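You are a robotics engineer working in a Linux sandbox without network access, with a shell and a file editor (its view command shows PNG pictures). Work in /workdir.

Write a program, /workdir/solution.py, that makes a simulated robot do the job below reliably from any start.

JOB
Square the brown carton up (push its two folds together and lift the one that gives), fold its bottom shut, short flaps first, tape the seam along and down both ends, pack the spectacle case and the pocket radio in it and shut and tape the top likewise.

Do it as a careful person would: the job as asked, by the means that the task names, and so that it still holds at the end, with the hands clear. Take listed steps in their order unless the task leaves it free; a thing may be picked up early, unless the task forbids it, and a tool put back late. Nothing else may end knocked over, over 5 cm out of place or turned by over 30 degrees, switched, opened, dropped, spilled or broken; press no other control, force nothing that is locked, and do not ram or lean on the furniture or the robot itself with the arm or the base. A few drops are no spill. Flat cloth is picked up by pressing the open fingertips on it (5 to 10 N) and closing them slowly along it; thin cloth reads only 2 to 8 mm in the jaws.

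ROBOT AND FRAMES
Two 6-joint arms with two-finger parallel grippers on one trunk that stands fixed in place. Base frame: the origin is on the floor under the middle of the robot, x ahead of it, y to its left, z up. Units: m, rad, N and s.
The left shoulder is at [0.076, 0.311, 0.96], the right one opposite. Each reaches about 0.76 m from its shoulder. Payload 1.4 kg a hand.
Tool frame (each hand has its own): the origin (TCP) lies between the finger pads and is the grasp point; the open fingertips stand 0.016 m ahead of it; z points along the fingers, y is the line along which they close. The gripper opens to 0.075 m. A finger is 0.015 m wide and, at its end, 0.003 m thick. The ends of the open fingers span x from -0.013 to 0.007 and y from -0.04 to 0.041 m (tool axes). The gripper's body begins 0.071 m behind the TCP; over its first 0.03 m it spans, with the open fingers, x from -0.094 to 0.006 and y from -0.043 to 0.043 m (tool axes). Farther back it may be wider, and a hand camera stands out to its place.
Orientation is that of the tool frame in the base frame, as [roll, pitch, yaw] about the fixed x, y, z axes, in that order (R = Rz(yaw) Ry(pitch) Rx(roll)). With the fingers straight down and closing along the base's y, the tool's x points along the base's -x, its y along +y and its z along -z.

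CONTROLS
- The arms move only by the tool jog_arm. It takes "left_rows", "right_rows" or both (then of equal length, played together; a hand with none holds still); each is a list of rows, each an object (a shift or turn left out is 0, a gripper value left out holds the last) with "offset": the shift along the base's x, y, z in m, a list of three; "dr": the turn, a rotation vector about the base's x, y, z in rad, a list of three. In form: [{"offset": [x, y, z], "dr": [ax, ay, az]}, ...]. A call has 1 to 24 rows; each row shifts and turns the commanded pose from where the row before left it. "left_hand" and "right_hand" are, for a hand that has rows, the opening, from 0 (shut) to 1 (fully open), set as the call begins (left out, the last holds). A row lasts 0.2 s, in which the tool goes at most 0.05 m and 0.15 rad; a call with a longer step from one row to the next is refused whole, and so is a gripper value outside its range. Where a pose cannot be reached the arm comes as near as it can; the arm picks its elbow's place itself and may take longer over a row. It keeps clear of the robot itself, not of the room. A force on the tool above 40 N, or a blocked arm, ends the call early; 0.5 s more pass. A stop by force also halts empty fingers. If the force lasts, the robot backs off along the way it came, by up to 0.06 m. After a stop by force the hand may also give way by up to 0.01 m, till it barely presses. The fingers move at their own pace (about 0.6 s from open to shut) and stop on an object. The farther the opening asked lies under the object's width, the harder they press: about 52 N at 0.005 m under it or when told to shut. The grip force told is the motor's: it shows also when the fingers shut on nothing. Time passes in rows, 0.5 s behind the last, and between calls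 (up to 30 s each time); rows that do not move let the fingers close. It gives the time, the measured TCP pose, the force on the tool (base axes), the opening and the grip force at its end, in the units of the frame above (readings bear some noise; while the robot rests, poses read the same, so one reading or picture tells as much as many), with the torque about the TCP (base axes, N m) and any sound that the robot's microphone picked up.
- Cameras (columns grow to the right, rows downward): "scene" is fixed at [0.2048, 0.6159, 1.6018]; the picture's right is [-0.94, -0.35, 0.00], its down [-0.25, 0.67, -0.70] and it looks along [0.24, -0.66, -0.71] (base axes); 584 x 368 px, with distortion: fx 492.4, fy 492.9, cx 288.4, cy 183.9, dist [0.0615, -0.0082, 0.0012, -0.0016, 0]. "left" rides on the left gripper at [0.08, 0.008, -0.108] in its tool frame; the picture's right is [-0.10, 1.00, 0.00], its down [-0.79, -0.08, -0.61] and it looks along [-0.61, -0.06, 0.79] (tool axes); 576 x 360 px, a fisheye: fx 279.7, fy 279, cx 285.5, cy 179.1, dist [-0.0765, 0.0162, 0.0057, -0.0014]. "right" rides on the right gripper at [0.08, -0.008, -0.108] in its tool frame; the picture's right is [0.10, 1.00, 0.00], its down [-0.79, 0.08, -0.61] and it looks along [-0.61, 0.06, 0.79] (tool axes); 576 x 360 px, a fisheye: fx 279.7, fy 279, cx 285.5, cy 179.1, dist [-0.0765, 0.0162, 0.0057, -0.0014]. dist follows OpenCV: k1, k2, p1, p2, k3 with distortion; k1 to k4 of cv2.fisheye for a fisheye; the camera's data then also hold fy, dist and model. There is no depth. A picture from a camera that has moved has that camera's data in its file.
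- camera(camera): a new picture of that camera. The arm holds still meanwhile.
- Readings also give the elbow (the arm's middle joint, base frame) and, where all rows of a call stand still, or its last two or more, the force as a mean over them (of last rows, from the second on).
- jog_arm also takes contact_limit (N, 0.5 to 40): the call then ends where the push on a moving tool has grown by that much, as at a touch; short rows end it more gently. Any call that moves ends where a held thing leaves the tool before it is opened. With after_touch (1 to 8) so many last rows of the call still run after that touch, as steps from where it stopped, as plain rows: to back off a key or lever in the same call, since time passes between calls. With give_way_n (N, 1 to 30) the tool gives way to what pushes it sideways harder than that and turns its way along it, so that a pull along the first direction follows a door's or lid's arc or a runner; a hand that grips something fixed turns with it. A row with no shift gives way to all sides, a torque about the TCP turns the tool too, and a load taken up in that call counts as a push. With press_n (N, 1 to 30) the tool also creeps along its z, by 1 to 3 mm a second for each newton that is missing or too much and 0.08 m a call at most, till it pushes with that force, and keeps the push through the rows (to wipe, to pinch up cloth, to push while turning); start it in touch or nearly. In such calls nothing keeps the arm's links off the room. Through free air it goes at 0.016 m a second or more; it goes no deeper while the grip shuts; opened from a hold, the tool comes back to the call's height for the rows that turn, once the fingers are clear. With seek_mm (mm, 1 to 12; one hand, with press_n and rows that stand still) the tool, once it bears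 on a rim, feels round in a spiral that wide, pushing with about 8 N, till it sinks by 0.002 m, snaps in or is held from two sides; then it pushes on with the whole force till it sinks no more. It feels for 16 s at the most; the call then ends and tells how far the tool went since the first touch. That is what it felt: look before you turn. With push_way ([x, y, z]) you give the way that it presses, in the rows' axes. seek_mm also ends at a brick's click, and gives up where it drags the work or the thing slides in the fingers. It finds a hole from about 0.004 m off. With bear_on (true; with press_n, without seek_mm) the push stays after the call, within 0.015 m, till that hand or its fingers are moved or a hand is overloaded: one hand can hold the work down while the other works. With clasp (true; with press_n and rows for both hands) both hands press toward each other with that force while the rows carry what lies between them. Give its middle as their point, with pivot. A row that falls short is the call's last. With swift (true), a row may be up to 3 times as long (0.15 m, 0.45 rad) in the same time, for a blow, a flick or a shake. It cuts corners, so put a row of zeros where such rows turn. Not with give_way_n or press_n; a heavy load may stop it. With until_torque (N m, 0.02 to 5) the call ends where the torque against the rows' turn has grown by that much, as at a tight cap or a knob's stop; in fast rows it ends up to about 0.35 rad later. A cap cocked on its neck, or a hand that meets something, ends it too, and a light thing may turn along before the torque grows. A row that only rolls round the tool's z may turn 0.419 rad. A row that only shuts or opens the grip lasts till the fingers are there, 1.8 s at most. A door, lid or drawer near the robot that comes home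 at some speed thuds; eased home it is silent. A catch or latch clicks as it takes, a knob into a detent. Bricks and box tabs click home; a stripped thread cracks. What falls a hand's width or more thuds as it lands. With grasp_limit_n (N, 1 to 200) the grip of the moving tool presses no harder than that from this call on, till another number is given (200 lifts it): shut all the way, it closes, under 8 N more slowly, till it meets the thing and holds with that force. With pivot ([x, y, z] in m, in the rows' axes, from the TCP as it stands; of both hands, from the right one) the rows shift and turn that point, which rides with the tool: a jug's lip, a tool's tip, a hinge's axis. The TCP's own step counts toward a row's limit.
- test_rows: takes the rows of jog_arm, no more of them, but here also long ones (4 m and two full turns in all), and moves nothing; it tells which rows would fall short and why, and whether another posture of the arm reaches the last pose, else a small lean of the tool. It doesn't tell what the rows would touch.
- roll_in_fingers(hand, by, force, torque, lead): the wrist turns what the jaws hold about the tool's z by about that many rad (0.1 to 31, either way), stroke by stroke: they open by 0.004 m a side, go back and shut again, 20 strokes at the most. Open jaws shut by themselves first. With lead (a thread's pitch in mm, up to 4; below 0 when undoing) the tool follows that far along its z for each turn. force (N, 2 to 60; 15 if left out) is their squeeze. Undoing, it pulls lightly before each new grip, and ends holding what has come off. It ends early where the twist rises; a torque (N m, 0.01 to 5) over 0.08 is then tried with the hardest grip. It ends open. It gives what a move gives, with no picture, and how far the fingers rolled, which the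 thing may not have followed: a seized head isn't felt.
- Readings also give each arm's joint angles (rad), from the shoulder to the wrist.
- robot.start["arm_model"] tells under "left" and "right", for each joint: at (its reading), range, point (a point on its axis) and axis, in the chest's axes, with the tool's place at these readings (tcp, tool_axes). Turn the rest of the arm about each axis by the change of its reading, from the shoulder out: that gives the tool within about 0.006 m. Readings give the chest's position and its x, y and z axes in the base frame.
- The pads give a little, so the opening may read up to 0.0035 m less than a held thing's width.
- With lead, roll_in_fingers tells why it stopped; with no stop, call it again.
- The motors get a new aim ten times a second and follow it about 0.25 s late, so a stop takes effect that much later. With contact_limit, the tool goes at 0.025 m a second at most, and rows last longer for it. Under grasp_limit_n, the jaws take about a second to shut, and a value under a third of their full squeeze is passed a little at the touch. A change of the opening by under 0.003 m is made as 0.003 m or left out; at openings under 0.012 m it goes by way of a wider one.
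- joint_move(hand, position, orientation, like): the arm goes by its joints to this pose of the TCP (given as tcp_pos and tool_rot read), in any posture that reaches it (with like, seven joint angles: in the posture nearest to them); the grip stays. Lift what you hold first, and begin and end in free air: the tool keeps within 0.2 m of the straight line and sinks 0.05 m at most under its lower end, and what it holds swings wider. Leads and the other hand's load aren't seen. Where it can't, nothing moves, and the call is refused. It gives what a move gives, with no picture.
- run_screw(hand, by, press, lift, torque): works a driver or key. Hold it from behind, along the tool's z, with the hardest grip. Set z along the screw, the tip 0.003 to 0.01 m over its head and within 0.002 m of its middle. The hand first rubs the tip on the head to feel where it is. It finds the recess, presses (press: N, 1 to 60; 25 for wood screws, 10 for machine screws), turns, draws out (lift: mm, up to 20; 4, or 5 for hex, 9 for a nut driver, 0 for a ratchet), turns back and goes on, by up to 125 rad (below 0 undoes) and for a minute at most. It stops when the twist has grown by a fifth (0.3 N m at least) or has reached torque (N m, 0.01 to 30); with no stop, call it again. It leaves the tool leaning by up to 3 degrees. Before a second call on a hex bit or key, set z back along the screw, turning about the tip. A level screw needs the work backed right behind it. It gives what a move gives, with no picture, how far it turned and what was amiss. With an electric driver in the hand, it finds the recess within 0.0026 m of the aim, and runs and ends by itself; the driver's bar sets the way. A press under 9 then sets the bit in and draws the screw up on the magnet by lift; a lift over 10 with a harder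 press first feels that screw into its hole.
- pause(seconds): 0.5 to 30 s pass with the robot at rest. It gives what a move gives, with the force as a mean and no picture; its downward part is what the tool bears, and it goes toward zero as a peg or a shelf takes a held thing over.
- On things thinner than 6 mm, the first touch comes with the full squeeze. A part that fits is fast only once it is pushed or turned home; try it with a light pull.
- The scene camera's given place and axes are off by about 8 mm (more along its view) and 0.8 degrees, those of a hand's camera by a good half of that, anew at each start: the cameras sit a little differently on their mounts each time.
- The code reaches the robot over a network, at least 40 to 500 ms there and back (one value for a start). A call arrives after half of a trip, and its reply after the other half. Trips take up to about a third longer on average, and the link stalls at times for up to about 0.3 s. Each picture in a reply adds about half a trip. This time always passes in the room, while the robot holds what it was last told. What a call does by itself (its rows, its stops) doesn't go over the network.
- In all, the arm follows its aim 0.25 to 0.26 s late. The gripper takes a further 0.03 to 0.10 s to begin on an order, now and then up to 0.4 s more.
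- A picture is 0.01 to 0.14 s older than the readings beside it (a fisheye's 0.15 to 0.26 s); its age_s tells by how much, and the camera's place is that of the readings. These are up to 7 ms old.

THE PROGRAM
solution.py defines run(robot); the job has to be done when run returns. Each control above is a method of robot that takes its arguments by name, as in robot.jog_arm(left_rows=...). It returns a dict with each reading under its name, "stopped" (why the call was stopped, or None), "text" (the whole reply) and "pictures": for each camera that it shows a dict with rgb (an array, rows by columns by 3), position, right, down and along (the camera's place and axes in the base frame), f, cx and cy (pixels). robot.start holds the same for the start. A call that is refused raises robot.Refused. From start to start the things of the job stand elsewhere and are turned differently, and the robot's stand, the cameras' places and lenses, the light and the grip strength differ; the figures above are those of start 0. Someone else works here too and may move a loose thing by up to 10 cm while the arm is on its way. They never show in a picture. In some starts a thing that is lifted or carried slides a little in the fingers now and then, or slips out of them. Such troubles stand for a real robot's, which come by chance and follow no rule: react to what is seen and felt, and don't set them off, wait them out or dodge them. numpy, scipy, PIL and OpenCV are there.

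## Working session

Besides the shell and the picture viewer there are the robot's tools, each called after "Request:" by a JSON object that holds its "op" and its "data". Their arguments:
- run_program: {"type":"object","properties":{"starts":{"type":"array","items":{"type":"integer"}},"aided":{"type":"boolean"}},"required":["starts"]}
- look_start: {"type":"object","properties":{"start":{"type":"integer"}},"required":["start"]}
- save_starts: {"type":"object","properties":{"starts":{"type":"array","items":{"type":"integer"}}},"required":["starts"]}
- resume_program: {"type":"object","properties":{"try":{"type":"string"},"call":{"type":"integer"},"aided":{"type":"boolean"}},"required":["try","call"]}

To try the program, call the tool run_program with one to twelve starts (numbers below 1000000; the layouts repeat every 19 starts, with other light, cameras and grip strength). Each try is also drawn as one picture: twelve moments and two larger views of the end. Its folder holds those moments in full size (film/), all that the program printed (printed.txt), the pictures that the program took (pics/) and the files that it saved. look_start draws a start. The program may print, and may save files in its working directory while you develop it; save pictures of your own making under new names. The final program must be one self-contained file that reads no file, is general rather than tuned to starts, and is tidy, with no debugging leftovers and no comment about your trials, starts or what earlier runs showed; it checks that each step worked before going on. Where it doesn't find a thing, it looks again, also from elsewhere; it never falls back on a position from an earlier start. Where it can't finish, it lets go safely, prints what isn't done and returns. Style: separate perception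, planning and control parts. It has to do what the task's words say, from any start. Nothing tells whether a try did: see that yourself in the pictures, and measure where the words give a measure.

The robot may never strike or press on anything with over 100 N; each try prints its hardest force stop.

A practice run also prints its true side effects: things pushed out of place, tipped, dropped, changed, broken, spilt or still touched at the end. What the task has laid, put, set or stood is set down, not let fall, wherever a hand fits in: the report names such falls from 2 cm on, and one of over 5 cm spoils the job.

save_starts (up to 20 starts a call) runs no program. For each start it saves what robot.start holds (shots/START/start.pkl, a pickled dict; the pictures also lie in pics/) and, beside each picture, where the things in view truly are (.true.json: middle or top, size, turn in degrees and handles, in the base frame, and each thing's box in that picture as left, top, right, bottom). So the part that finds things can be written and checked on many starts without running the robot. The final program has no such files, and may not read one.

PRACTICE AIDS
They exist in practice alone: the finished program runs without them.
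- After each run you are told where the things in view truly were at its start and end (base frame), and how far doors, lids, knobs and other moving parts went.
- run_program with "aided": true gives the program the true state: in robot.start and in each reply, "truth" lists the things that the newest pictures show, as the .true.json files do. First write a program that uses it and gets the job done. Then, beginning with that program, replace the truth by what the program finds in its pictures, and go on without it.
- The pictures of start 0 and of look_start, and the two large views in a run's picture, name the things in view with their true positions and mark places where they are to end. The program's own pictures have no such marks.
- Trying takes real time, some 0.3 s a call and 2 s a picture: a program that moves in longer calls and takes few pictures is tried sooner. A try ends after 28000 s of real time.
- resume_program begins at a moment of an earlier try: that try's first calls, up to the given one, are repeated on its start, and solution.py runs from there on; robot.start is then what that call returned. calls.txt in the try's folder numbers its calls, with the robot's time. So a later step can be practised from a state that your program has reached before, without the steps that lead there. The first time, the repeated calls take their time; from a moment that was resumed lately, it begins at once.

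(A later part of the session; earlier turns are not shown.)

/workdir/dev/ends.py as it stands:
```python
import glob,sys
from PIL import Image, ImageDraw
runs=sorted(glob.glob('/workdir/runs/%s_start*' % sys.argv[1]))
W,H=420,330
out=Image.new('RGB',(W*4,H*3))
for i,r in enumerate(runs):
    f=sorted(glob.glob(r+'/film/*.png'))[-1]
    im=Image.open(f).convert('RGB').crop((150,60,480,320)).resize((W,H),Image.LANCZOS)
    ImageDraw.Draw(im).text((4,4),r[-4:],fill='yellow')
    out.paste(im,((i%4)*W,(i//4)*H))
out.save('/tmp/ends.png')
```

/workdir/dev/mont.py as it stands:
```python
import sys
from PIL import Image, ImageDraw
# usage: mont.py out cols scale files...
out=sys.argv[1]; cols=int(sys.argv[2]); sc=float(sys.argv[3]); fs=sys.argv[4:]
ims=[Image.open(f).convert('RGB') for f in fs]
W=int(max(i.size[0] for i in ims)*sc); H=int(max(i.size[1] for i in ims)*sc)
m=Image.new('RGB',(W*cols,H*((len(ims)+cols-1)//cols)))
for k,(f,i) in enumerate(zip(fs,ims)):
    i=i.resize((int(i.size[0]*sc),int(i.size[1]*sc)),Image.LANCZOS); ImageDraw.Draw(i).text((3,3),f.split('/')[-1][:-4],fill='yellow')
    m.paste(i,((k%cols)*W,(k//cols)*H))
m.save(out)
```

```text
truly, at the end (base frame, m): brown carton middle [0.592, -0.095, 0.782], turned -67.0 degrees; brown carton back top flap middle [0.485, -0.138, 0.828], turned to 90.2 degrees (shut 90.0, open 0.0); brown carton back wall middle [0.45, -0.153, 0.782], turned to 89.3 degrees (shut 90.0, open 0.0); brown carton right top flap middle [0.55, -0.192, 0.824], turned to 90.0 degrees (shut 90.0, open 0.0); brown carton left top flap middle [0.491, -0.056, 0.819], turned to 98.4 degrees (shut 90.0, open 0.0); brown carton front top flap middle [0.557, -0.11, 0.828], turned to 90.3 degrees (shut 90.0, open 0.0); brown carton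 left wall middle [0.476, -0.021, 0.782], turned to 90.7 degrees (shut 90.0, open 0.0); lost property tray middle [0.498, 0.09, 0.742], turned 115.0 degrees
truly, parts that move: brown carton front bottom flap turns from 90 (shut) to 0 (open) degrees: 0 at the start, -2.1 to 90.5 on the way, 90 at the end; brown carton left bottom flap turns from 90 (shut) to 0 (open) degrees: 0 at the start, 0 to 158.2 on the way, 89.7 at the end; brown carton back bottom flap turns from 90 (shut) to 0 (open) degrees: 0 at the start, -8.8 to 90.4 on the way, 90 at the end; brown carton left wall turns from 90 (shut) to 0 (open) degrees: 2 at the start, 2 to 135 on the way, 90.7 at the end; brown carton back wall turns from 90 (shut) to 0 (open) degrees: 178 at the start, 45 to 178 on the way, 89.3 at the end; brown carton left top flap turns from 90 (shut) to 0 (open) degrees: 0 at the start, 0 to 162.9 on the way, 98.4 at the end; brown carton front top flap turns from 90 (shut) to 0 (open) degrees: 0 at the start, -7.2 to 90.3 on the way, 90.3 at the end; brown carton back top flap turns from 90 (shut) to 0 (open) degrees: 0 at the start, -1.1 to 90.3 on the way, 90.2 at the end
The carton is packed and taped.

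start 1077: the program ran to its end; ended at 1235 s after 775 calls; force stops 0; side effects: none; picture: runs/159_start1077/film.png
truly, at the start (base frame, m): brown carton middle [0.472, -0.227, 0.737], turned -106.0 degrees; spectacle case middle [0.483, 0.152, 0.757], turned -154.0 degrees; brown carton inside top [0.434, -0.216, 0.813], turned -106.0 degrees; pocket radio middle [0.408, 0.119, 0.77], turned -68.0 degrees; brown carton front bottom flap middle [0.391, -0.204, 0.737], turned to 0.0 degrees (shut 90.0, open 0.0); brown carton back bottom flap middle [0.35, -0.348, 0.746], turned to 0.0 degrees (shut 90.0, open 0.0); brown carton left bottom flap middle [0.405, -0.171, 0.743], turned to 0.0 degrees (shut 90.0, open 0.0); brown carton right bottom flap middle [0.344, -0.382, 0.739], turned to -0.0 degrees (shut 90.0, open 0.0); brown carton back wall middle [0.43, -0.371, 0.746], turned to 178.0 degrees (shut 90.0, open 0.0); brown carton left wall middle [0.482, -0.193, 0.743], turned to 2.0 degrees (shut 90.0, open 0.0); brown carton right wall middle [0.421, -0.405, 0.739], turned to 2.0 degrees (shut 90.0, open 0.0); brown carton front top flap middle [0.552, -0.25, 0.737], turned to 0.0 degrees (shut 90.0, open 0.0); brown carton back top flap middle [0.511, -0.394, 0.746], turned to 0.0 degrees (shut 90.0, open 0.0); brown carton left top flap middle [0.558, -0.215, 0.743], turned to 0.0 degrees (shut 90.0, open 0.0); brown carton right top flap middle [0.497, -0.427, 0.739], turned to -0.0 degrees (shut 90.0, open 0.0); lost property tray middle [0.446, 0.136, 0.742], turned -156.0 degrees
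truly, at the end (base frame, m): brown carton middle [0.581, -0.063, 0.782], turned -67.0 degrees; brown carton back top flap middle [0.474, -0.107, 0.828], turned to 90.3 degrees (shut 90.0, open 0.0); brown carton back wall middle [0.439, -0.122, 0.782], turned to 89.8 degrees (shut 90.0, open 0.0); brown carton right top flap middle [0.539, -0.16, 0.824], turned to 90.0 degrees (shut 90.0, open 0.0); brown carton right wall middle [0.553, -0.195, 0.782], turned to 90.2 degrees (shut 90.0, open 0.0); brown carton left top flap middle [0.481, -0.024, 0.819], turned to 98.2 degrees (shut 90.0, open 0.0); brown carton front top flap middle [0.546, -0.078, 0.828], turned to 90.3 degrees (shut 90.0, open 0.0); brown carton left wall middle [0.467, 0.011, 0.782], turned to 90.2 degrees (shut 90.0, open 0.0); brown carton left bottom flap middle [0.481, -0.024, 0.74], turned to 89.7 degrees (shut 90.0, open 0.0); lost property tray middle [0.463, 0.148, 0.742], turned -154.0 degrees
truly, parts that move: brown carton front bottom flap turns from 90 (shut) to 0 (open) degrees: 0 at the start, -1.8 to 90.5 on the way, 90 at the end; brown carton back bottom flap turns from 90 (shut) to 0 (open) degrees: 0 at the start, -10.1 to 90.4 on the way, 90 at the end; brown carton left bottom flap turns from 90 (shut) to 0 (open) degrees: 0 at the start, 0 to 160 on the way, 89.7 at the end; brown carton right bottom flap turns from 90 (shut) to 0 (open) degrees: -0 at the start, -0.1 to 156.2 on the way, 89.7 at the end; brown carton back wall turns from 90 (shut) to 0 (open) degrees: 178 at the start, 45 to 178 on the way, 89.8 at the end; brown carton left wall turns from 90 (shut) to 0 (open) degrees: 2 at the start, 2 to 135 on the way, 90.2 at the end; brown carton right wall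 turns from 90 (shut) to 0 (open) degrees: 2 at the start, 2 to 135 on the way, 90.2 at the end; brown carton front top flap turns from 90 (shut) to 0 (open) degrees: 0 at the start, -8.2 to 90.3 on the way, 90.3 at the end
The carton is packed and taped.

start 1078: the program ran to its end; ended at 1367 s after 740 calls; force stops 0; side effects: none; picture: runs/159_start1078/film.png
truly, at the start (base frame, m): brown carton middle [0.472, -0.085, 0.737], turned -77.0 degrees; spectacle case middle [0.486, 0.201, 0.757], turned -89.0 degrees; brown carton inside top [0.433, -0.094, 0.813], turned -77.0 degrees; pocket radio middle [0.484, 0.119, 0.77], turned -3.0 degrees; brown carton back bottom flap middle [0.423, -0.25, 0.746], turned to 0.0 degrees (shut 90.0, open 0.0); brown carton front bottom flap middle [0.39, -0.104, 0.737], turned to 0.0 degrees (shut 90.0, open 0.0); brown carton left bottom flap middle [0.386, -0.069, 0.743], turned to 0.0 degrees (shut 90.0, open 0.0); brown carton back wall middle [0.505, -0.232, 0.746], turned to 178.0 degrees (shut 90.0, open 0.0); brown carton left wall middle [0.464, -0.051, 0.743], turned to 2.0 degrees (shut 90.0, open 0.0); brown carton back top flap middle [0.587, -0.213, 0.746], turned to 0.0 degrees (shut 90.0, open 0.0); brown carton front top flap middle [0.554, -0.067, 0.737], turned to 0.0 degrees (shut 90.0, open 0.0); brown carton left top flap middle [0.542, -0.034, 0.743], turned to 0.0 degrees (shut 90.0, open 0.0); lost property tray middle [0.485, 0.161, 0.742], turned -91.0 degrees
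truly, at the end (base frame, m): brown carton middle [0.536, -0.025, 0.782], turned -39.0 degrees; brown carton back top flap middle [0.468, -0.118, 0.828], turned to 90.3 degrees (shut 90.0, open 0.0); brown carton back wall middle [0.444, -0.148, 0.782], turned to 92.6 degrees (shut 90.0, open 0.0); brown carton left top flap middle [0.434, -0.038, 0.818], turned to 99.8 degrees (shut 90.0, open 0.0); brown carton left wall middle [0.403, -0.015, 0.782], turned to 87.4 degrees (shut 90.0, open 0.0); brown carton front top flap middle [0.512, -0.054, 0.828], turned to 90.3 degrees (shut 90.0, open 0.0); lost property tray middle [0.494, 0.165, 0.742], turned -90.0 degrees
truly, parts that move: brown carton back bottom flap turns from 90 (shut) to 0 (open) degrees: 0 at the start, -9.4 to 90.1 on the way, 90 at the end; brown carton front bottom flap turns from 90 (shut) to 0 (open) degrees: 0 at the start, -1.7 to 90.4 on the way, 90 at the end; brown carton left bottom flap turns from 90 (shut) to 0 (open) degrees: 0 at the start, 0 to 157.9 on the way, 89.7 at the end; brown carton back wall turns from 90 (shut) to 0 (open) degrees: 178 at the start, 45 to 178 on the way, 92.6 at the end; brown carton left wall turns from 90 (shut) to 0 (open) degrees: 2 at the start, 2 to 135 on the way, 87.4 at the end; brown carton back top flap turns from 90 (shut) to 0 (open) degrees: 0 at the start, -0.9 to 90.3 on the way, 90.3 at the end; brown carton front top flap turns from 90 (shut) to 0 (open) degrees: 0 at the start, -7.3 to 90.3 on the way, 90.3 at the end; brown carton left top flap turns from 90 (shut) to 0 (open) degrees: 0 at the start, 0 to 164.7 on the way, 99.8 at the end
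The carton is packed and taped.

start 1079: the program ran to its end; ended at 1499 s after 767 calls; force stops 0; side effects: none; picture: runs/159_start1079/film.png
truly, at the start (base frame, m): brown carton middle [0.526, -0.253, 0.737], turned -84.0 degrees; spectacle case middle [0.528, 0.08, 0.757], turned -45.0 degrees; brown carton inside top [0.487, -0.257, 0.813], turned -84.0 degrees; pocket radio middle [0.584, 0.021, 0.77], turned 41.0 degrees; brown carton left bottom flap middle [0.443, -0.226, 0.743], turned to 0.0 degrees (shut 90.0, open 0.0); brown carton front bottom flap middle [0.443, -0.261, 0.737], turned to 0.0 degrees (shut 90.0, open 0.0); brown carton left wall middle [0.522, -0.218, 0.743], turned to 2.0 degrees (shut 90.0, open 0.0); brown carton back bottom flap middle [0.458, -0.41, 0.746], turned to 0.0 degrees (shut 90.0, open 0.0); brown carton back wall middle [0.541, -0.402, 0.746], turned to 178.0 degrees (shut 90.0, open 0.0); brown carton left top flap middle [0.602, -0.21, 0.743], turned to 0.0 degrees (shut 90.0, open 0.0); brown carton front top flap middle [0.609, -0.244, 0.737], turned to 0.0 degrees (shut 90.0, open 0.0); brown carton back top flap middle [0.624, -0.394, 0.746], turned to 0.0 degrees (shut 90.0, open 0.0)
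truly, at the end (base frame, m): brown carton middle [0.507, -0.073, 0.782], turned -47.0 degrees; brown carton back top flap middle [0.423, -0.152, 0.828], turned to 90.2 degrees (shut 90.0, open 0.0); brown carton back wall middle [0.395, -0.178, 0.782], turned to 89.8 degrees (shut 90.0, open 0.0); brown carton left top flap middle [0.4, -0.072, 0.818], turned to 99.1 degrees (shut 90.0, open 0.0); brown carton right top flap middle [0.502, -0.179, 0.824], turned to 90.0 degrees (shut 90.0, open 0.0); brown carton front top flap middle [0.48, -0.099, 0.828], turned to 90.3 degrees (shut 90.0, open 0.0); brown carton left wall middle [0.374, -0.044, 0.782], turned to 90.2 degrees (shut 90.0, open 0.0)
truly, parts that move: brown carton left bottom flap turns from 90 (shut) to 0 (open) degrees: 0 at the start, 0 to 160.4 on the way, 89.7 at the end; brown carton front bottom flap turns from 90 (shut) to 0 (open) degrees: 0 at the start, -1.9 to 90.5 on the way, 90 at the end; brown carton left wall turns from 90 (shut) to 0 (open) degrees: 2 at the start, 2 to 135 on the way, 90.2 at the end; brown carton back bottom flap turns from 90 (shut) to 0 (open) degrees: 0 at the start, -9.6 to 90.4 on the way, 90 at the end; brown carton back wall turns from 90 (shut) to 0 (open) degrees: 178 at the start, 45 to 178 on the way, 89.8 at the end; brown carton left top flap turns from 90 (shut) to 0 (open) degrees: 0 at the start, 0 to 163.9 on the way, 99.1 at the end; brown carton front top flap turns from 90 (shut) to 0 (open) degrees: 0 at the start, -5.3 to 90.3 on the way, 90.3 at the end; brown carton back top flap turns from 90 (shut) to 0 (open) degrees: 0 at the start, -1.2 to 90.3 on the way, 90.2 at the end
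The carton is packed and taped.

start 1080: the program ran to its end; ended at 1565 s after 877 calls; force stops 0; side effects: none; picture: runs/159_start1080/film.png
truly, at the start (base frame, m): brown carton middle [0.479, -0.096, 0.737], turned -99.0 degrees; spectacle case middle [0.522, 0.183, 0.757], turned 2.0 degrees; brown carton inside top [0.44, -0.09, 0.813], turned -99.0 degrees; pocket radio middle [0.604, 0.184, 0.77], turned 88.0 degrees; brown carton right bottom flap middle [0.372, -0.267, 0.739], turned to -0.0 degrees (shut 90.0, open 0.0); red tape gun middle [0.503, -0.55, 0.764], turned 22.0 degrees; brown carton back bottom flap middle [0.374, -0.232, 0.746], turned to 0.0 degrees (shut 90.0, open 0.0); brown carton back wall middle [0.457, -0.244, 0.746], turned to 178.0 degrees (shut 90.0, open 0.0); brown carton back top flap middle [0.54, -0.257, 0.746], turned to 0.0 degrees (shut 90.0, open 0.0)
truly, at the end (base frame, m): brown carton middle [0.539, -0.025, 0.782], turned -36.0 degrees; red tape gun middle [0.509, -0.551, 0.764], turned 23.0 degrees; brown carton back wall middle [0.448, -0.148, 0.782], turned to 89.6 degrees (shut 90.0, open 0.0); brown carton back top flap middle [0.47, -0.117, 0.828], turned to 90.3 degrees (shut 90.0, open 0.0)
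truly, parts that move: brown carton right bottom flap turns from 90 (shut) to 0 (open) degrees: -0 at the start, -0.1 to 162.9 on the way, 89.7 at the end; brown carton back bottom flap turns from 90 (shut) to 0 (open) degrees: 0 at the start, -10.1 to 90.4 on the way, 90 at the end; brown carton back wall turns from 90 (shut) to 0 (open) degrees: 178 at the start, 45 to 178 on the way, 89.6 at the end; brown carton back top flap turns from 90 (shut) to 0 (open) degrees: 0 at the start, -0.9 to 90.3 on the way, 90.3 at the end; brown carton left bottom flap turns from 90 (shut) to 0 (open) degrees: 0 at the start, 0 to 154.4 on the way, 89.7 at the end; brown carton front bottom flap turns from 90 (shut) to 0 (open) degrees: 0 at the start, -2.3 to 90.4 on the way, 90 at the end; brown carton left wall turns from 90 (shut) to 0 (open) degrees: 2 at the start, 2 to 135 on the way, 90.4 at the end; brown carton left top flap turns from 90 (shut) to 0 (open) degrees: 0 at the start, 0 to 163.8 on the way, 99 at the end
Trouble: stopped in row 14 (right hand): the held thing left the tool; the commanded pose is now the measured one.
The carton is packed and taped.

start 1081: the program ran to its end; ended at 1214 s after 772 calls; force stops 0; side effects: none; picture: runs/159_start1081/film.png
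truly, at the start (base frame, m): brown carton middle [0.473, -0.094, 0.737], turned -69.0 degrees; spectacle case middle [0.558, 0.113, 0.757], turned 104.0 degrees; brown carton inside top [0.436, -0.108, 0.813], turned -69.0 degrees; pocket radio middle [0.54, 0.193, 0.77], turned -169.0 degrees; brown carton back bottom flap middle [0.449, -0.264, 0.746], turned to 0.0 degrees (shut 90.0, open 0.0); brown carton front bottom flap middle [0.395, -0.124, 0.737], turned to 0.0 degrees (shut 90.0, open 0.0); brown carton left bottom flap middle [0.386, -0.09, 0.743], turned to 0.0 degrees (shut 90.0, open 0.0); brown carton back wall middle [0.527, -0.234, 0.746], turned to 178.0 degrees (shut 90.0, open 0.0); brown carton left wall middle [0.46, -0.061, 0.743], turned to 2.0 degrees (shut 90.0, open 0.0); brown carton back top flap middle [0.605, -0.203, 0.746], turned to 0.0 degrees (shut 90.0, open 0.0); brown carton front top flap middle [0.551, -0.064, 0.737], turned to 0.0 degrees (shut 90.0, open 0.0); brown carton left top flap middle [0.535, -0.032, 0.743], turned to 0.0 degrees (shut 90.0, open 0.0); red tape gun middle [0.511, -0.548, 0.764], turned 6.0 degrees
truly, at the end (base frame, m): brown carton middle [0.577, -0.056, 0.782], turned -62.0 degrees; brown carton back top flap middle [0.475, -0.11, 0.828], turned to 90.3 degrees (shut 90.0, open 0.0); brown carton back wall middle [0.441, -0.128, 0.782], turned to 89.7 degrees (shut 90.0, open 0.0); brown carton right top flap middle [0.544, -0.157, 0.824], turned to 90.0 degrees (shut 90.0, open 0.0); brown carton left top flap middle [0.474, -0.027, 0.819], turned to 98.3 degrees (shut 90.0, open 0.0); brown carton front top flap middle [0.544, -0.074, 0.828], turned to 90.3 degrees (shut 90.0,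 open 0.0); brown carton right wall middle [0.562, -0.191, 0.782], turned to 90.3 degrees (shut 90.0, open 0.0); brown carton left wall middle [0.456, 0.006, 0.782], turned to 90.3 degrees (shut 90.0, open 0.0); red tape gun middle [0.51, -0.547, 0.764], turned 6.0 degrees
truly, parts that move: brown carton back bottom flap turns from 90 (shut) to 0 (open) degrees: 0 at the start, -7.3 to 90.5 on the way, 90 at the end; brown carton front bottom flap turns from 90 (shut) to 0 (open) degrees: 0 at the start, -2.5 to 90.5 on the way, 90 at the end; brown carton left bottom flap turns from 90 (shut) to 0 (open) degrees: 0 at the start, 0 to 161.1 on the way, 89.7 at the end; brown carton back wall turns from 90 (shut) to 0 (open) degrees: 178 at the start, 45 to 178 on the way, 89.7 at the end; brown carton left wall turns from 90 (shut) to 0 (open) degrees: 2 at the start, 2 to 135 on the way, 90.3 at the end; brown carton back top flap turns from 90 (shut) to 0 (open) degrees: 0 at the start, -0.9 to 90.3 on the way, 90.3 at the end; brown carton front top flap turns from 90 (shut) to 0 (open) degrees: 0 at the start, -7.5 to 90.3 on the way, 90.3 at the end; brown carton left top flap turns from 90 (shut) to 0 (open) degrees: 0 at the start, 0 to 164.1 on the way, 98.3 at the end
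Trouble: stopped in row 3 (left hand): the held thing left the tool; the commanded pose is now the measured one.
The carton is packed and taped.

start 1082: the program ran to its end; ended at 1164 s after 717 calls; force stops 0; side effects: none; picture: runs/159_start1082/film.png
truly, at the start (base frame, m): brown carton middle [0.462, -0.156, 0.737], turned -77.0 degrees; spectacle case middle [0.451, 0.243, 0.757], turned -69.0 degrees; brown carton inside top [0.424, -0.165, 0.813], turned -77.0 degrees; pocket radio middle [0.477, 0.166, 0.77], turned 17.0 degrees; brown carton left bottom flap middle [0.377, -0.14, 0.743], turned to 0.0 degrees (shut 90.0, open 0.0); brown carton front bottom flap middle [0.381, -0.175, 0.737], turned to 0.0 degrees (shut 90.0, open 0.0); brown carton left wall middle [0.455, -0.122, 0.743], turned to 2.0 degrees (shut 90.0, open 0.0); brown carton back bottom flap middle [0.413, -0.321, 0.746], turned to 0.0 degrees (shut 90.0, open 0.0); brown carton back wall middle [0.495, -0.303, 0.746], turned to 178.0 degrees (shut 90.0, open 0.0); lost property tray middle [0.464, 0.205, 0.742], turned -71.0 degrees; brown carton left top flap middle [0.533, -0.105, 0.743], turned to 0.0 degrees (shut 90.0, open 0.0); brown carton front top flap middle [0.544, -0.138, 0.737], turned to 0.0 degrees (shut 90.0, open 0.0); brown carton back top flap middle [0.577, -0.284, 0.746], turned to 0.0 degrees (shut 90.0, open 0.0)
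truly, at the end (base frame, m): brown carton middle [0.559, -0.019, 0.782], turned -36.0 degrees; brown carton back top flap middle [0.49, -0.112, 0.828], turned to 90.3 degrees (shut 90.0, open 0.0); brown carton left top flap middle [0.453, -0.038, 0.818], turned to 99.6 degrees (shut 90.0, open 0.0); brown carton back wall middle [0.468, -0.143, 0.782], turned to 89.8 degrees (shut 90.0, open 0.0); brown carton left wall middle [0.423, -0.015, 0.782], turned to 90.3 degrees (shut 90.0, open 0.0); brown carton front top flap middle [0.537, -0.05, 0.828], turned to 90.2 degrees (shut 90.0, open 0.0); lost property tray middle [0.465, 0.206, 0.742], turned -72.0 degrees
truly, parts that move: brown carton left bottom flap turns from 90 (shut) to 0 (open) degrees: 0 at the start, 0 to 161.3 on the way, 89.7 at the end; brown carton front bottom flap turns from 90 (shut) to 0 (open) degrees: 0 at the start, -1.9 to 90.5 on the way, 90 at the end; brown carton left wall turns from 90 (shut) to 0 (open) degrees: 2 at the start, 2 to 135 on the way, 90.3 at the end; brown carton back bottom flap turns from 90 (shut) to 0 (open) degrees: 0 at the start, -9.4 to 90.5 on the way, 90 at the end; brown carton back wall turns from 90 (shut) to 0 (open) degrees: 178 at the start, 45 to 178 on the way, 89.8 at the end; brown carton left top flap turns from 90 (shut) to 0 (open) degrees: 0 at the start, 0 to 164.7 on the way, 99.6 at the end; brown carton front top flap turns from 90 (shut) to 0 (open) degrees: 0 at the start, -1.6 to 90.2 on the way, 90.2 at the end; brown carton back top flap turns from 90 (shut) to 0 (open) degrees: 0 at the start, -0.7 to 90.3 on the way, 90.3 at the end
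Trouble: the carton does not lie on its side.
The carton is packed and taped.

start 1083: the program ran to its end; ended at 637 s after 448 calls; force stops 0; side effects: none; picture: runs/159_start1083/film.png
truly, at the start (base frame, m): spectacle case middle [0.456, 0.22, 0.757], turned 0.0 degrees; brown carton inside top [0.486, -0.071, 0.813], turned -121.0 degrees; pocket radio middle [0.538, 0.217, 0.77], turned 86.0 degrees; brown carton right bottom flap middle [0.357, -0.209, 0.739], turned to -0.0 degrees (shut 90.0, open 0.0); brown carton right top flap middle [0.494, -0.291, 0.739], turned to -0.0 degrees (shut 90.0, open 0.0); red tape gun middle [0.497, -0.593, 0.764], turned -3.0 degrees; brown carton back wall middle [0.443, -0.22, 0.746], turned to 178.0 degrees (shut 90.0, open 0.0); brown carton back bottom flap middle [0.371, -0.177, 0.746], turned to 0.0 degrees (shut 90.0, open 0.0); brown carton back top flap middle [0.515, -0.263, 0.746], turned to 0.0 degrees (shut 90.0, open 0.0); lost property tray middle [0.496, 0.218, 0.742], turned -2.0 degrees
truly, at the end (base frame, m): brown carton middle [0.43, -0.175, 0.856], turned -30.0 degrees; spectacle case middle [0.463, 0.219, 0.757], turned 2.0 degrees; brown carton inside top [0.468, -0.108, 0.896], turned -30.0 degrees; pocket radio middle [0.544, 0.219, 0.77], turned 88.0 degrees; red tape gun middle [0.501, -0.595, 0.764], turned -3.0 degrees; brown carton front bottom flap middle [0.445, -0.149, 0.926], turned to 52.1 degrees (shut 90.0, open 0.0); brown carton front top flap middle [0.43, -0.174, 0.773], turned to 1.0 degrees (shut 90.0, open 0.0); brown carton left bottom flap middle [0.406, -0.075, 0.893], turned to 97.4 degrees (shut 90.0, open 0.0); brown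 carton right bottom flap middle [0.536, -0.145, 0.893], turned to 97.4 degrees (shut 90.0, open 0.0); brown carton right wall middle [0.568, -0.165, 0.856], turned to 87.4 degrees (shut 90.0, open 0.0); brown carton left wall middle [0.374, -0.054, 0.856], turned to 87.4 degrees (shut 90.0, open 0.0); lost property tray middle [0.502, 0.22, 0.742], turned -1.0 degrees; brown carton back bottom flap middle [0.497, -0.07, 0.927], turned to 50.3 degrees (shut 90.0, open 0.0); brown carton right top flap middle [0.568, -0.165, 0.777], turned to -0.0 degrees (shut 90.0, open 0.0); brown carton left top flap middle [0.374, -0.054, 0.777], turned to -0.0 degrees (shut 90.0, open 0.0)
truly, parts that move: brown carton right bottom flap turns from 90 (shut) to 0 (open) degrees: -0 at the start, -0 to 161.9 on the way, 97.4 at the end; brown carton right top flap turns from 90 (shut) to 0 (open) degrees: -0 at the start, -0 to -0 on the way, -0 at the end; brown carton back wall turns from 90 (shut) to 0 (open) degrees: 178 at the start, 45 to 178 on the way, 92.6 at the end; brown carton back bottom flap turns from 90 (shut) to 0 (open) degrees: 0 at the start, -8.6 to 87.3 on the way, 50.3 at the end; brown carton back top flap turns from 90 (shut) to 0 (open) degrees: 0 at the start, -0.5 to 1.3 on the way, 0.3 at the end; brown carton left bottom flap turns from 90 (shut) to 0 (open) degrees: 0 at the start, 0 to 161.3 on the way, 97.4 at the end; brown carton front bottom flap turns from 90 (shut) to 0 (open) degrees: 0 at the start, -1.9 to 90.3 on the way, 52.1 at the end; brown carton left wall turns from 90 (shut) to 0 (open) degrees: 2 at the start, 2 to 135 on the way, 87.4 at the end
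Trouble: the tape gun is not to be seen in the fingers.
Trouble: the tape gun is not to be seen in the fingers.
Trouble: the tape gun is not to be seen in the fingers.
Trouble: the tape gun is not to be seen in the fingers.
Trouble: the tape gun is not to be seen in the fingers.
Trouble: the tape gun is not to be seen in the fingers.
Not done: taping the bottom; turning the carton over; packing the spectacle case; packing the pocket radio; folding the top shut; taping the top; putting the tape gun back; putting the tray back; taking the hands clear.

start 1084: the program ran to its end; ended at 1218 s after 774 calls; force stops 0; side effects: none; picture: runs/159_start1084/film.png
truly, at the start (base frame, m): brown carton middle [0.514, -0.186, 0.737], turned -93.0 degrees; spectacle case middle [0.569, 0.103, 0.757], turned -68.0 degrees; brown carton inside top [0.475, -0.184, 0.813], turned -93.0 degrees; pocket radio middle [0.597, 0.026, 0.77], turned 18.0 degrees; brown carton left bottom flap middle [0.436, -0.146, 0.743], turned to 0.0 degrees (shut 90.0, open 0.0); brown carton front bottom flap middle [0.431, -0.181, 0.737], turned to 0.0 degrees (shut 90.0, open 0.0); brown carton back bottom flap middle [0.423, -0.331, 0.746], turned to 0.0 degrees (shut 90.0, open 0.0); brown carton left wall middle [0.516, -0.151, 0.743], turned to 2.0 degrees (shut 90.0, open 0.0); brown carton right bottom flap middle [0.425, -0.366, 0.739], turned to -0.0 degrees (shut 90.0, open 0.0); brown carton back wall middle [0.506, -0.335, 0.746], turned to 178.0 degrees (shut 90.0, open 0.0); brown carton right wall middle [0.505, -0.371, 0.739], turned to 2.0 degrees (shut 90.0, open 0.0); brown carton left top flap middle [0.596, -0.155, 0.743], turned to 0.0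 degrees (shut 90.0, open 0.0); brown carton front top flap middle [0.598, -0.19, 0.737], turned to 0.0 degrees (shut 90.0, open 0.0); brown carton back top flap middle [0.59, -0.34, 0.746], turned to 0.0 degrees (shut 90.0, open 0.0)
truly, at the end (base frame, m): brown carton middle [0.508, -0.074, 0.782], turned -58.0 degrees; brown carton back top flap middle [0.41, -0.135, 0.828], turned to 90.2 degrees (shut 90.0, open 0.0); brown carton back wall middle [0.377, -0.155, 0.782], turned to 89.7 degrees (shut 90.0, open 0.0); brown carton left top flap middle [0.403, -0.053, 0.821], turned to 95.0 degrees (shut 90.0, open 0.0); brown carton right top flap middle [0.482, -0.177, 0.824], turned to 90.0 degrees (shut 90.0, open 0.0); brown carton front top flap middle [0.476, -0.095, 0.828], turned to 90.3 degrees (shut 90.0, open 0.0); brown carton left wall middle [0.383, -0.02, 0.782], turned to 90.3 degrees (shut 90.0, open 0.0); brown carton right wall middle [0.502, -0.21, 0.782], turned to 90.3 degrees (shut 90.0, open 0.0)
truly, parts that move: brown carton left bottom flap turns from 90 (shut) to 0 (open) degrees: 0 at the start, 0 to 156.6 on the way, 89.7 at the end; brown carton front bottom flap turns from 90 (shut) to 0 (open) degrees: 0 at the start, -1.8 to 90.4 on the way, 90 at the end; brown carton back bottom flap turns from 90 (shut) to 0 (open) degrees: 0 at the start, -9.7 to 90.3 on the way, 90 at the end; brown carton left wall turns from 90 (shut) to 0 (open) degrees: 2 at the start, 2 to 135 on the way, 90.3 at the end; brown carton right bottom flap turns from 90 (shut) to 0 (open) degrees: -0 at the start, -0.1 to 159.1 on the way, 89.7 at the end; brown carton back wall turns from 90 (shut) to 0 (open) degrees: 178 at the start, 45 to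 178 on the way, 89.7 at the end; brown carton right wall turns from 90 (shut) to 0 (open) degrees: 2 at the start, 2 to 135 on the way, 90.3 at the end; brown carton left top flap turns from 90 (shut) to 0 (open) degrees: 0 at the start, 0 to 157.5 on the way, 95 at the end
The carton is packed and taped.
```

```bash
cd /workdir; python dev/ends.py 159; ls runs/159_start1083/pics | grep png | sed -n 60,100p | tr '\n' ' '; echo; ls runs/159_start1074/pics | grep png | sed -n 30,60p | tr '\n' ' '; echo; sed -n 140,175p runs/159_start1074/calls.txt | tr '\n' ';'
```

```text
235_scene.png 239_left.png 240_right.png 241_scene.png 256_left.png 257_right.png 258_scene.png 260_left.png 261_right.png 262_scene.png 265_left.png 266_right.png 267_scene.png 270_left.png 271_right.png 272_scene.png 287_left.png 288_right.png 289_scene.png 293_left.png 294_right.png 295_scene.png 306_left.png 307_scene.png 310_left.png 311_scene.png 314_left.png 315_scene.png 320_left.png 321_right.png 322_scene.png 326_left.png 327_scene.png 330_left.png 331_scene.png 334_left.png 335_scene.png 340_left.png 341_right.png 342_scene.png 346_left.png 
095_scene.png 101_left.png 102_right.png 103_scene.png 120_left.png 121_right.png 122_scene.png 128_left.png 129_right.png 130_scene.png 152_left.png 153_right.png 154_scene.png 158_left.png 159_right.png 160_scene.png 164_left.png 165_right.png 166_scene.png 170_left.png 171_right.png 172_scene.png 176_left.png 177_right.png 178_scene.png 182_left.png 183_right.png 184_scene.png 188_left.png 189_right.png 190_scene.png 
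140 256.2 s jog_arm;141 257.4 s pause;142 257.5 s camera;143 257.9 s camera;144 258.4 s camera;145 263.0 s jog_arm;146 265.8 s jog_arm;147 267.0 s pause;148 267.1 s camera;149 267.5 s camera;150 267.8 s camera;151 271.5 s pause;152 272.4 s jog_arm;153 273.6 s pause;154 273.8 s camera;155 274.1 s camera;156 274.4 s camera;157 278.6 s jog_arm;158 280.0 s jog_arm;159 281.2 s pause;160 281.4 s camera;161 281.7 s camera;162 282.1 s camera;163 285.4 s jog_arm;164 288.4 s jog_arm;165 289.6 s pause;166 289.8 s camera;167 290.1 s camera;168 290.4 s camera;169 295.2 s jog_arm;170 297.9 s jog_arm;171 299.1 s pause;172 299.3 s camera;173 299.6 s camera;174 300.0 s camera;175 303.6 s pause;
```

View /workdir/runs/159_start1083/film.png

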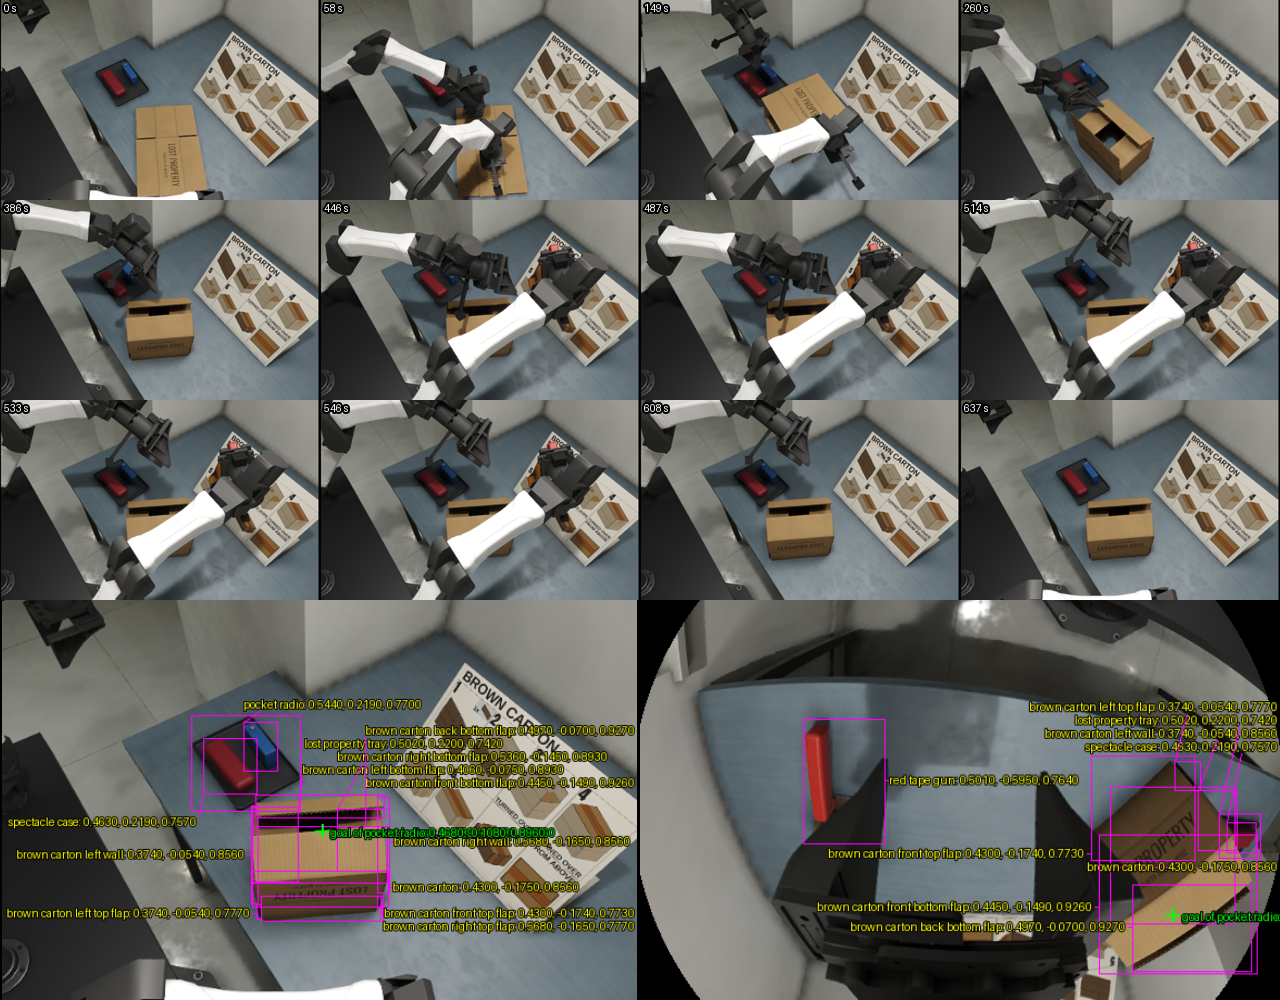

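View /workdir/runs/159_start1074/film.png

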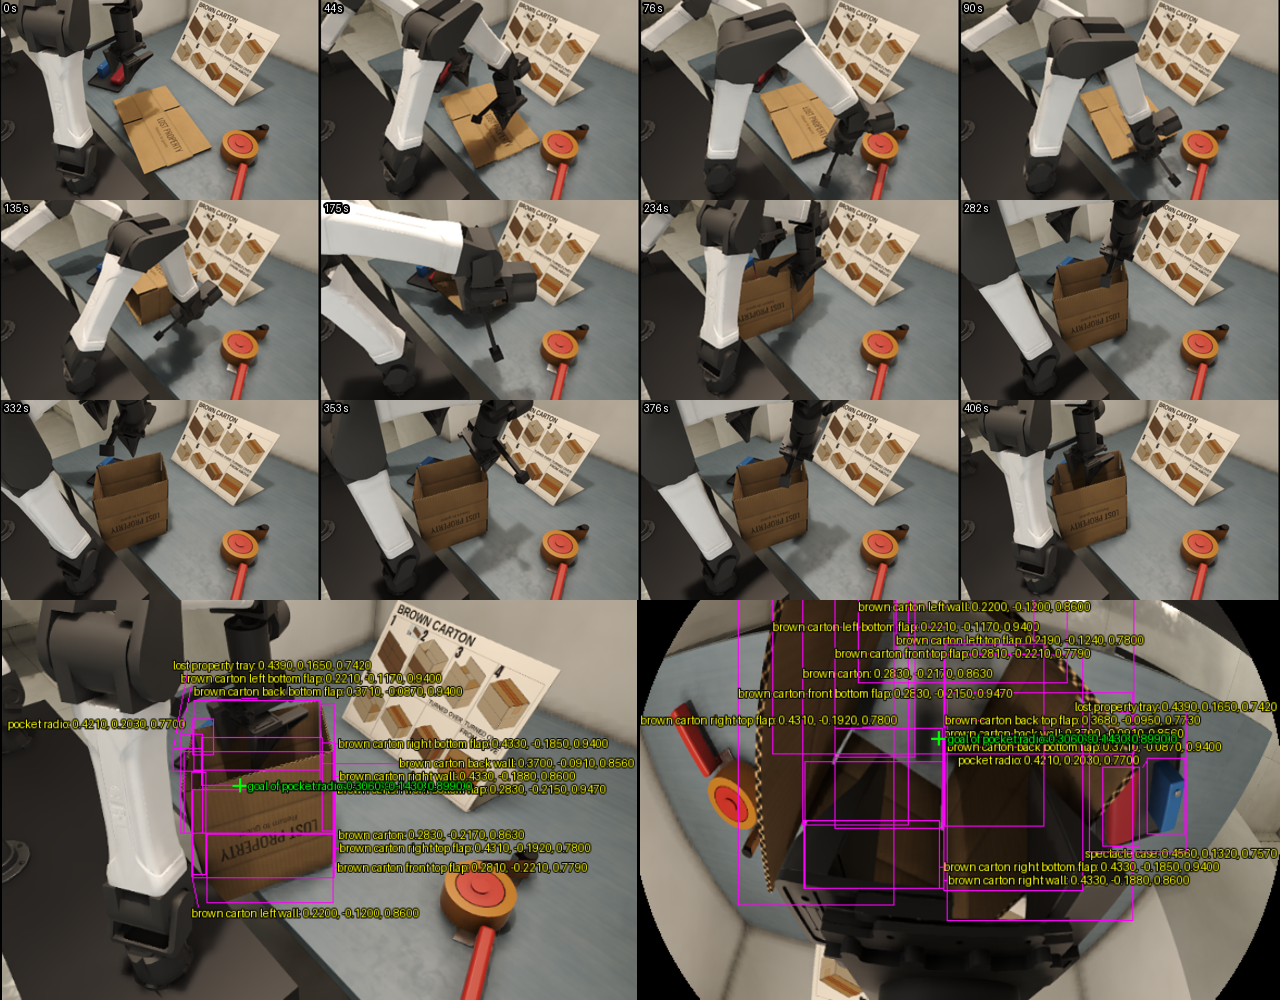

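```bash
cd /workdir; P=runs/159_start1083/pics; python dev/mont.py /tmp/m.png 3 1 $P/306_left.png $P/310_left.png $P/314_left.png $P/307_scene.png $P/293_left.png $P/294_right.png; P=runs/159_start1074/pics; python dev/mont.py /tmp/m2.png 3 0.8 $P/101_left.png $P/102_right.png $P/103_scene.png $P/120_left.png $P/121_right.png $P/122_scene.png $P/128_left.png $P/129_right.png $P/130_scene.png $P/152_left.png $P/153_right.png $P/154_scene.png
```

```text
(no output)
```

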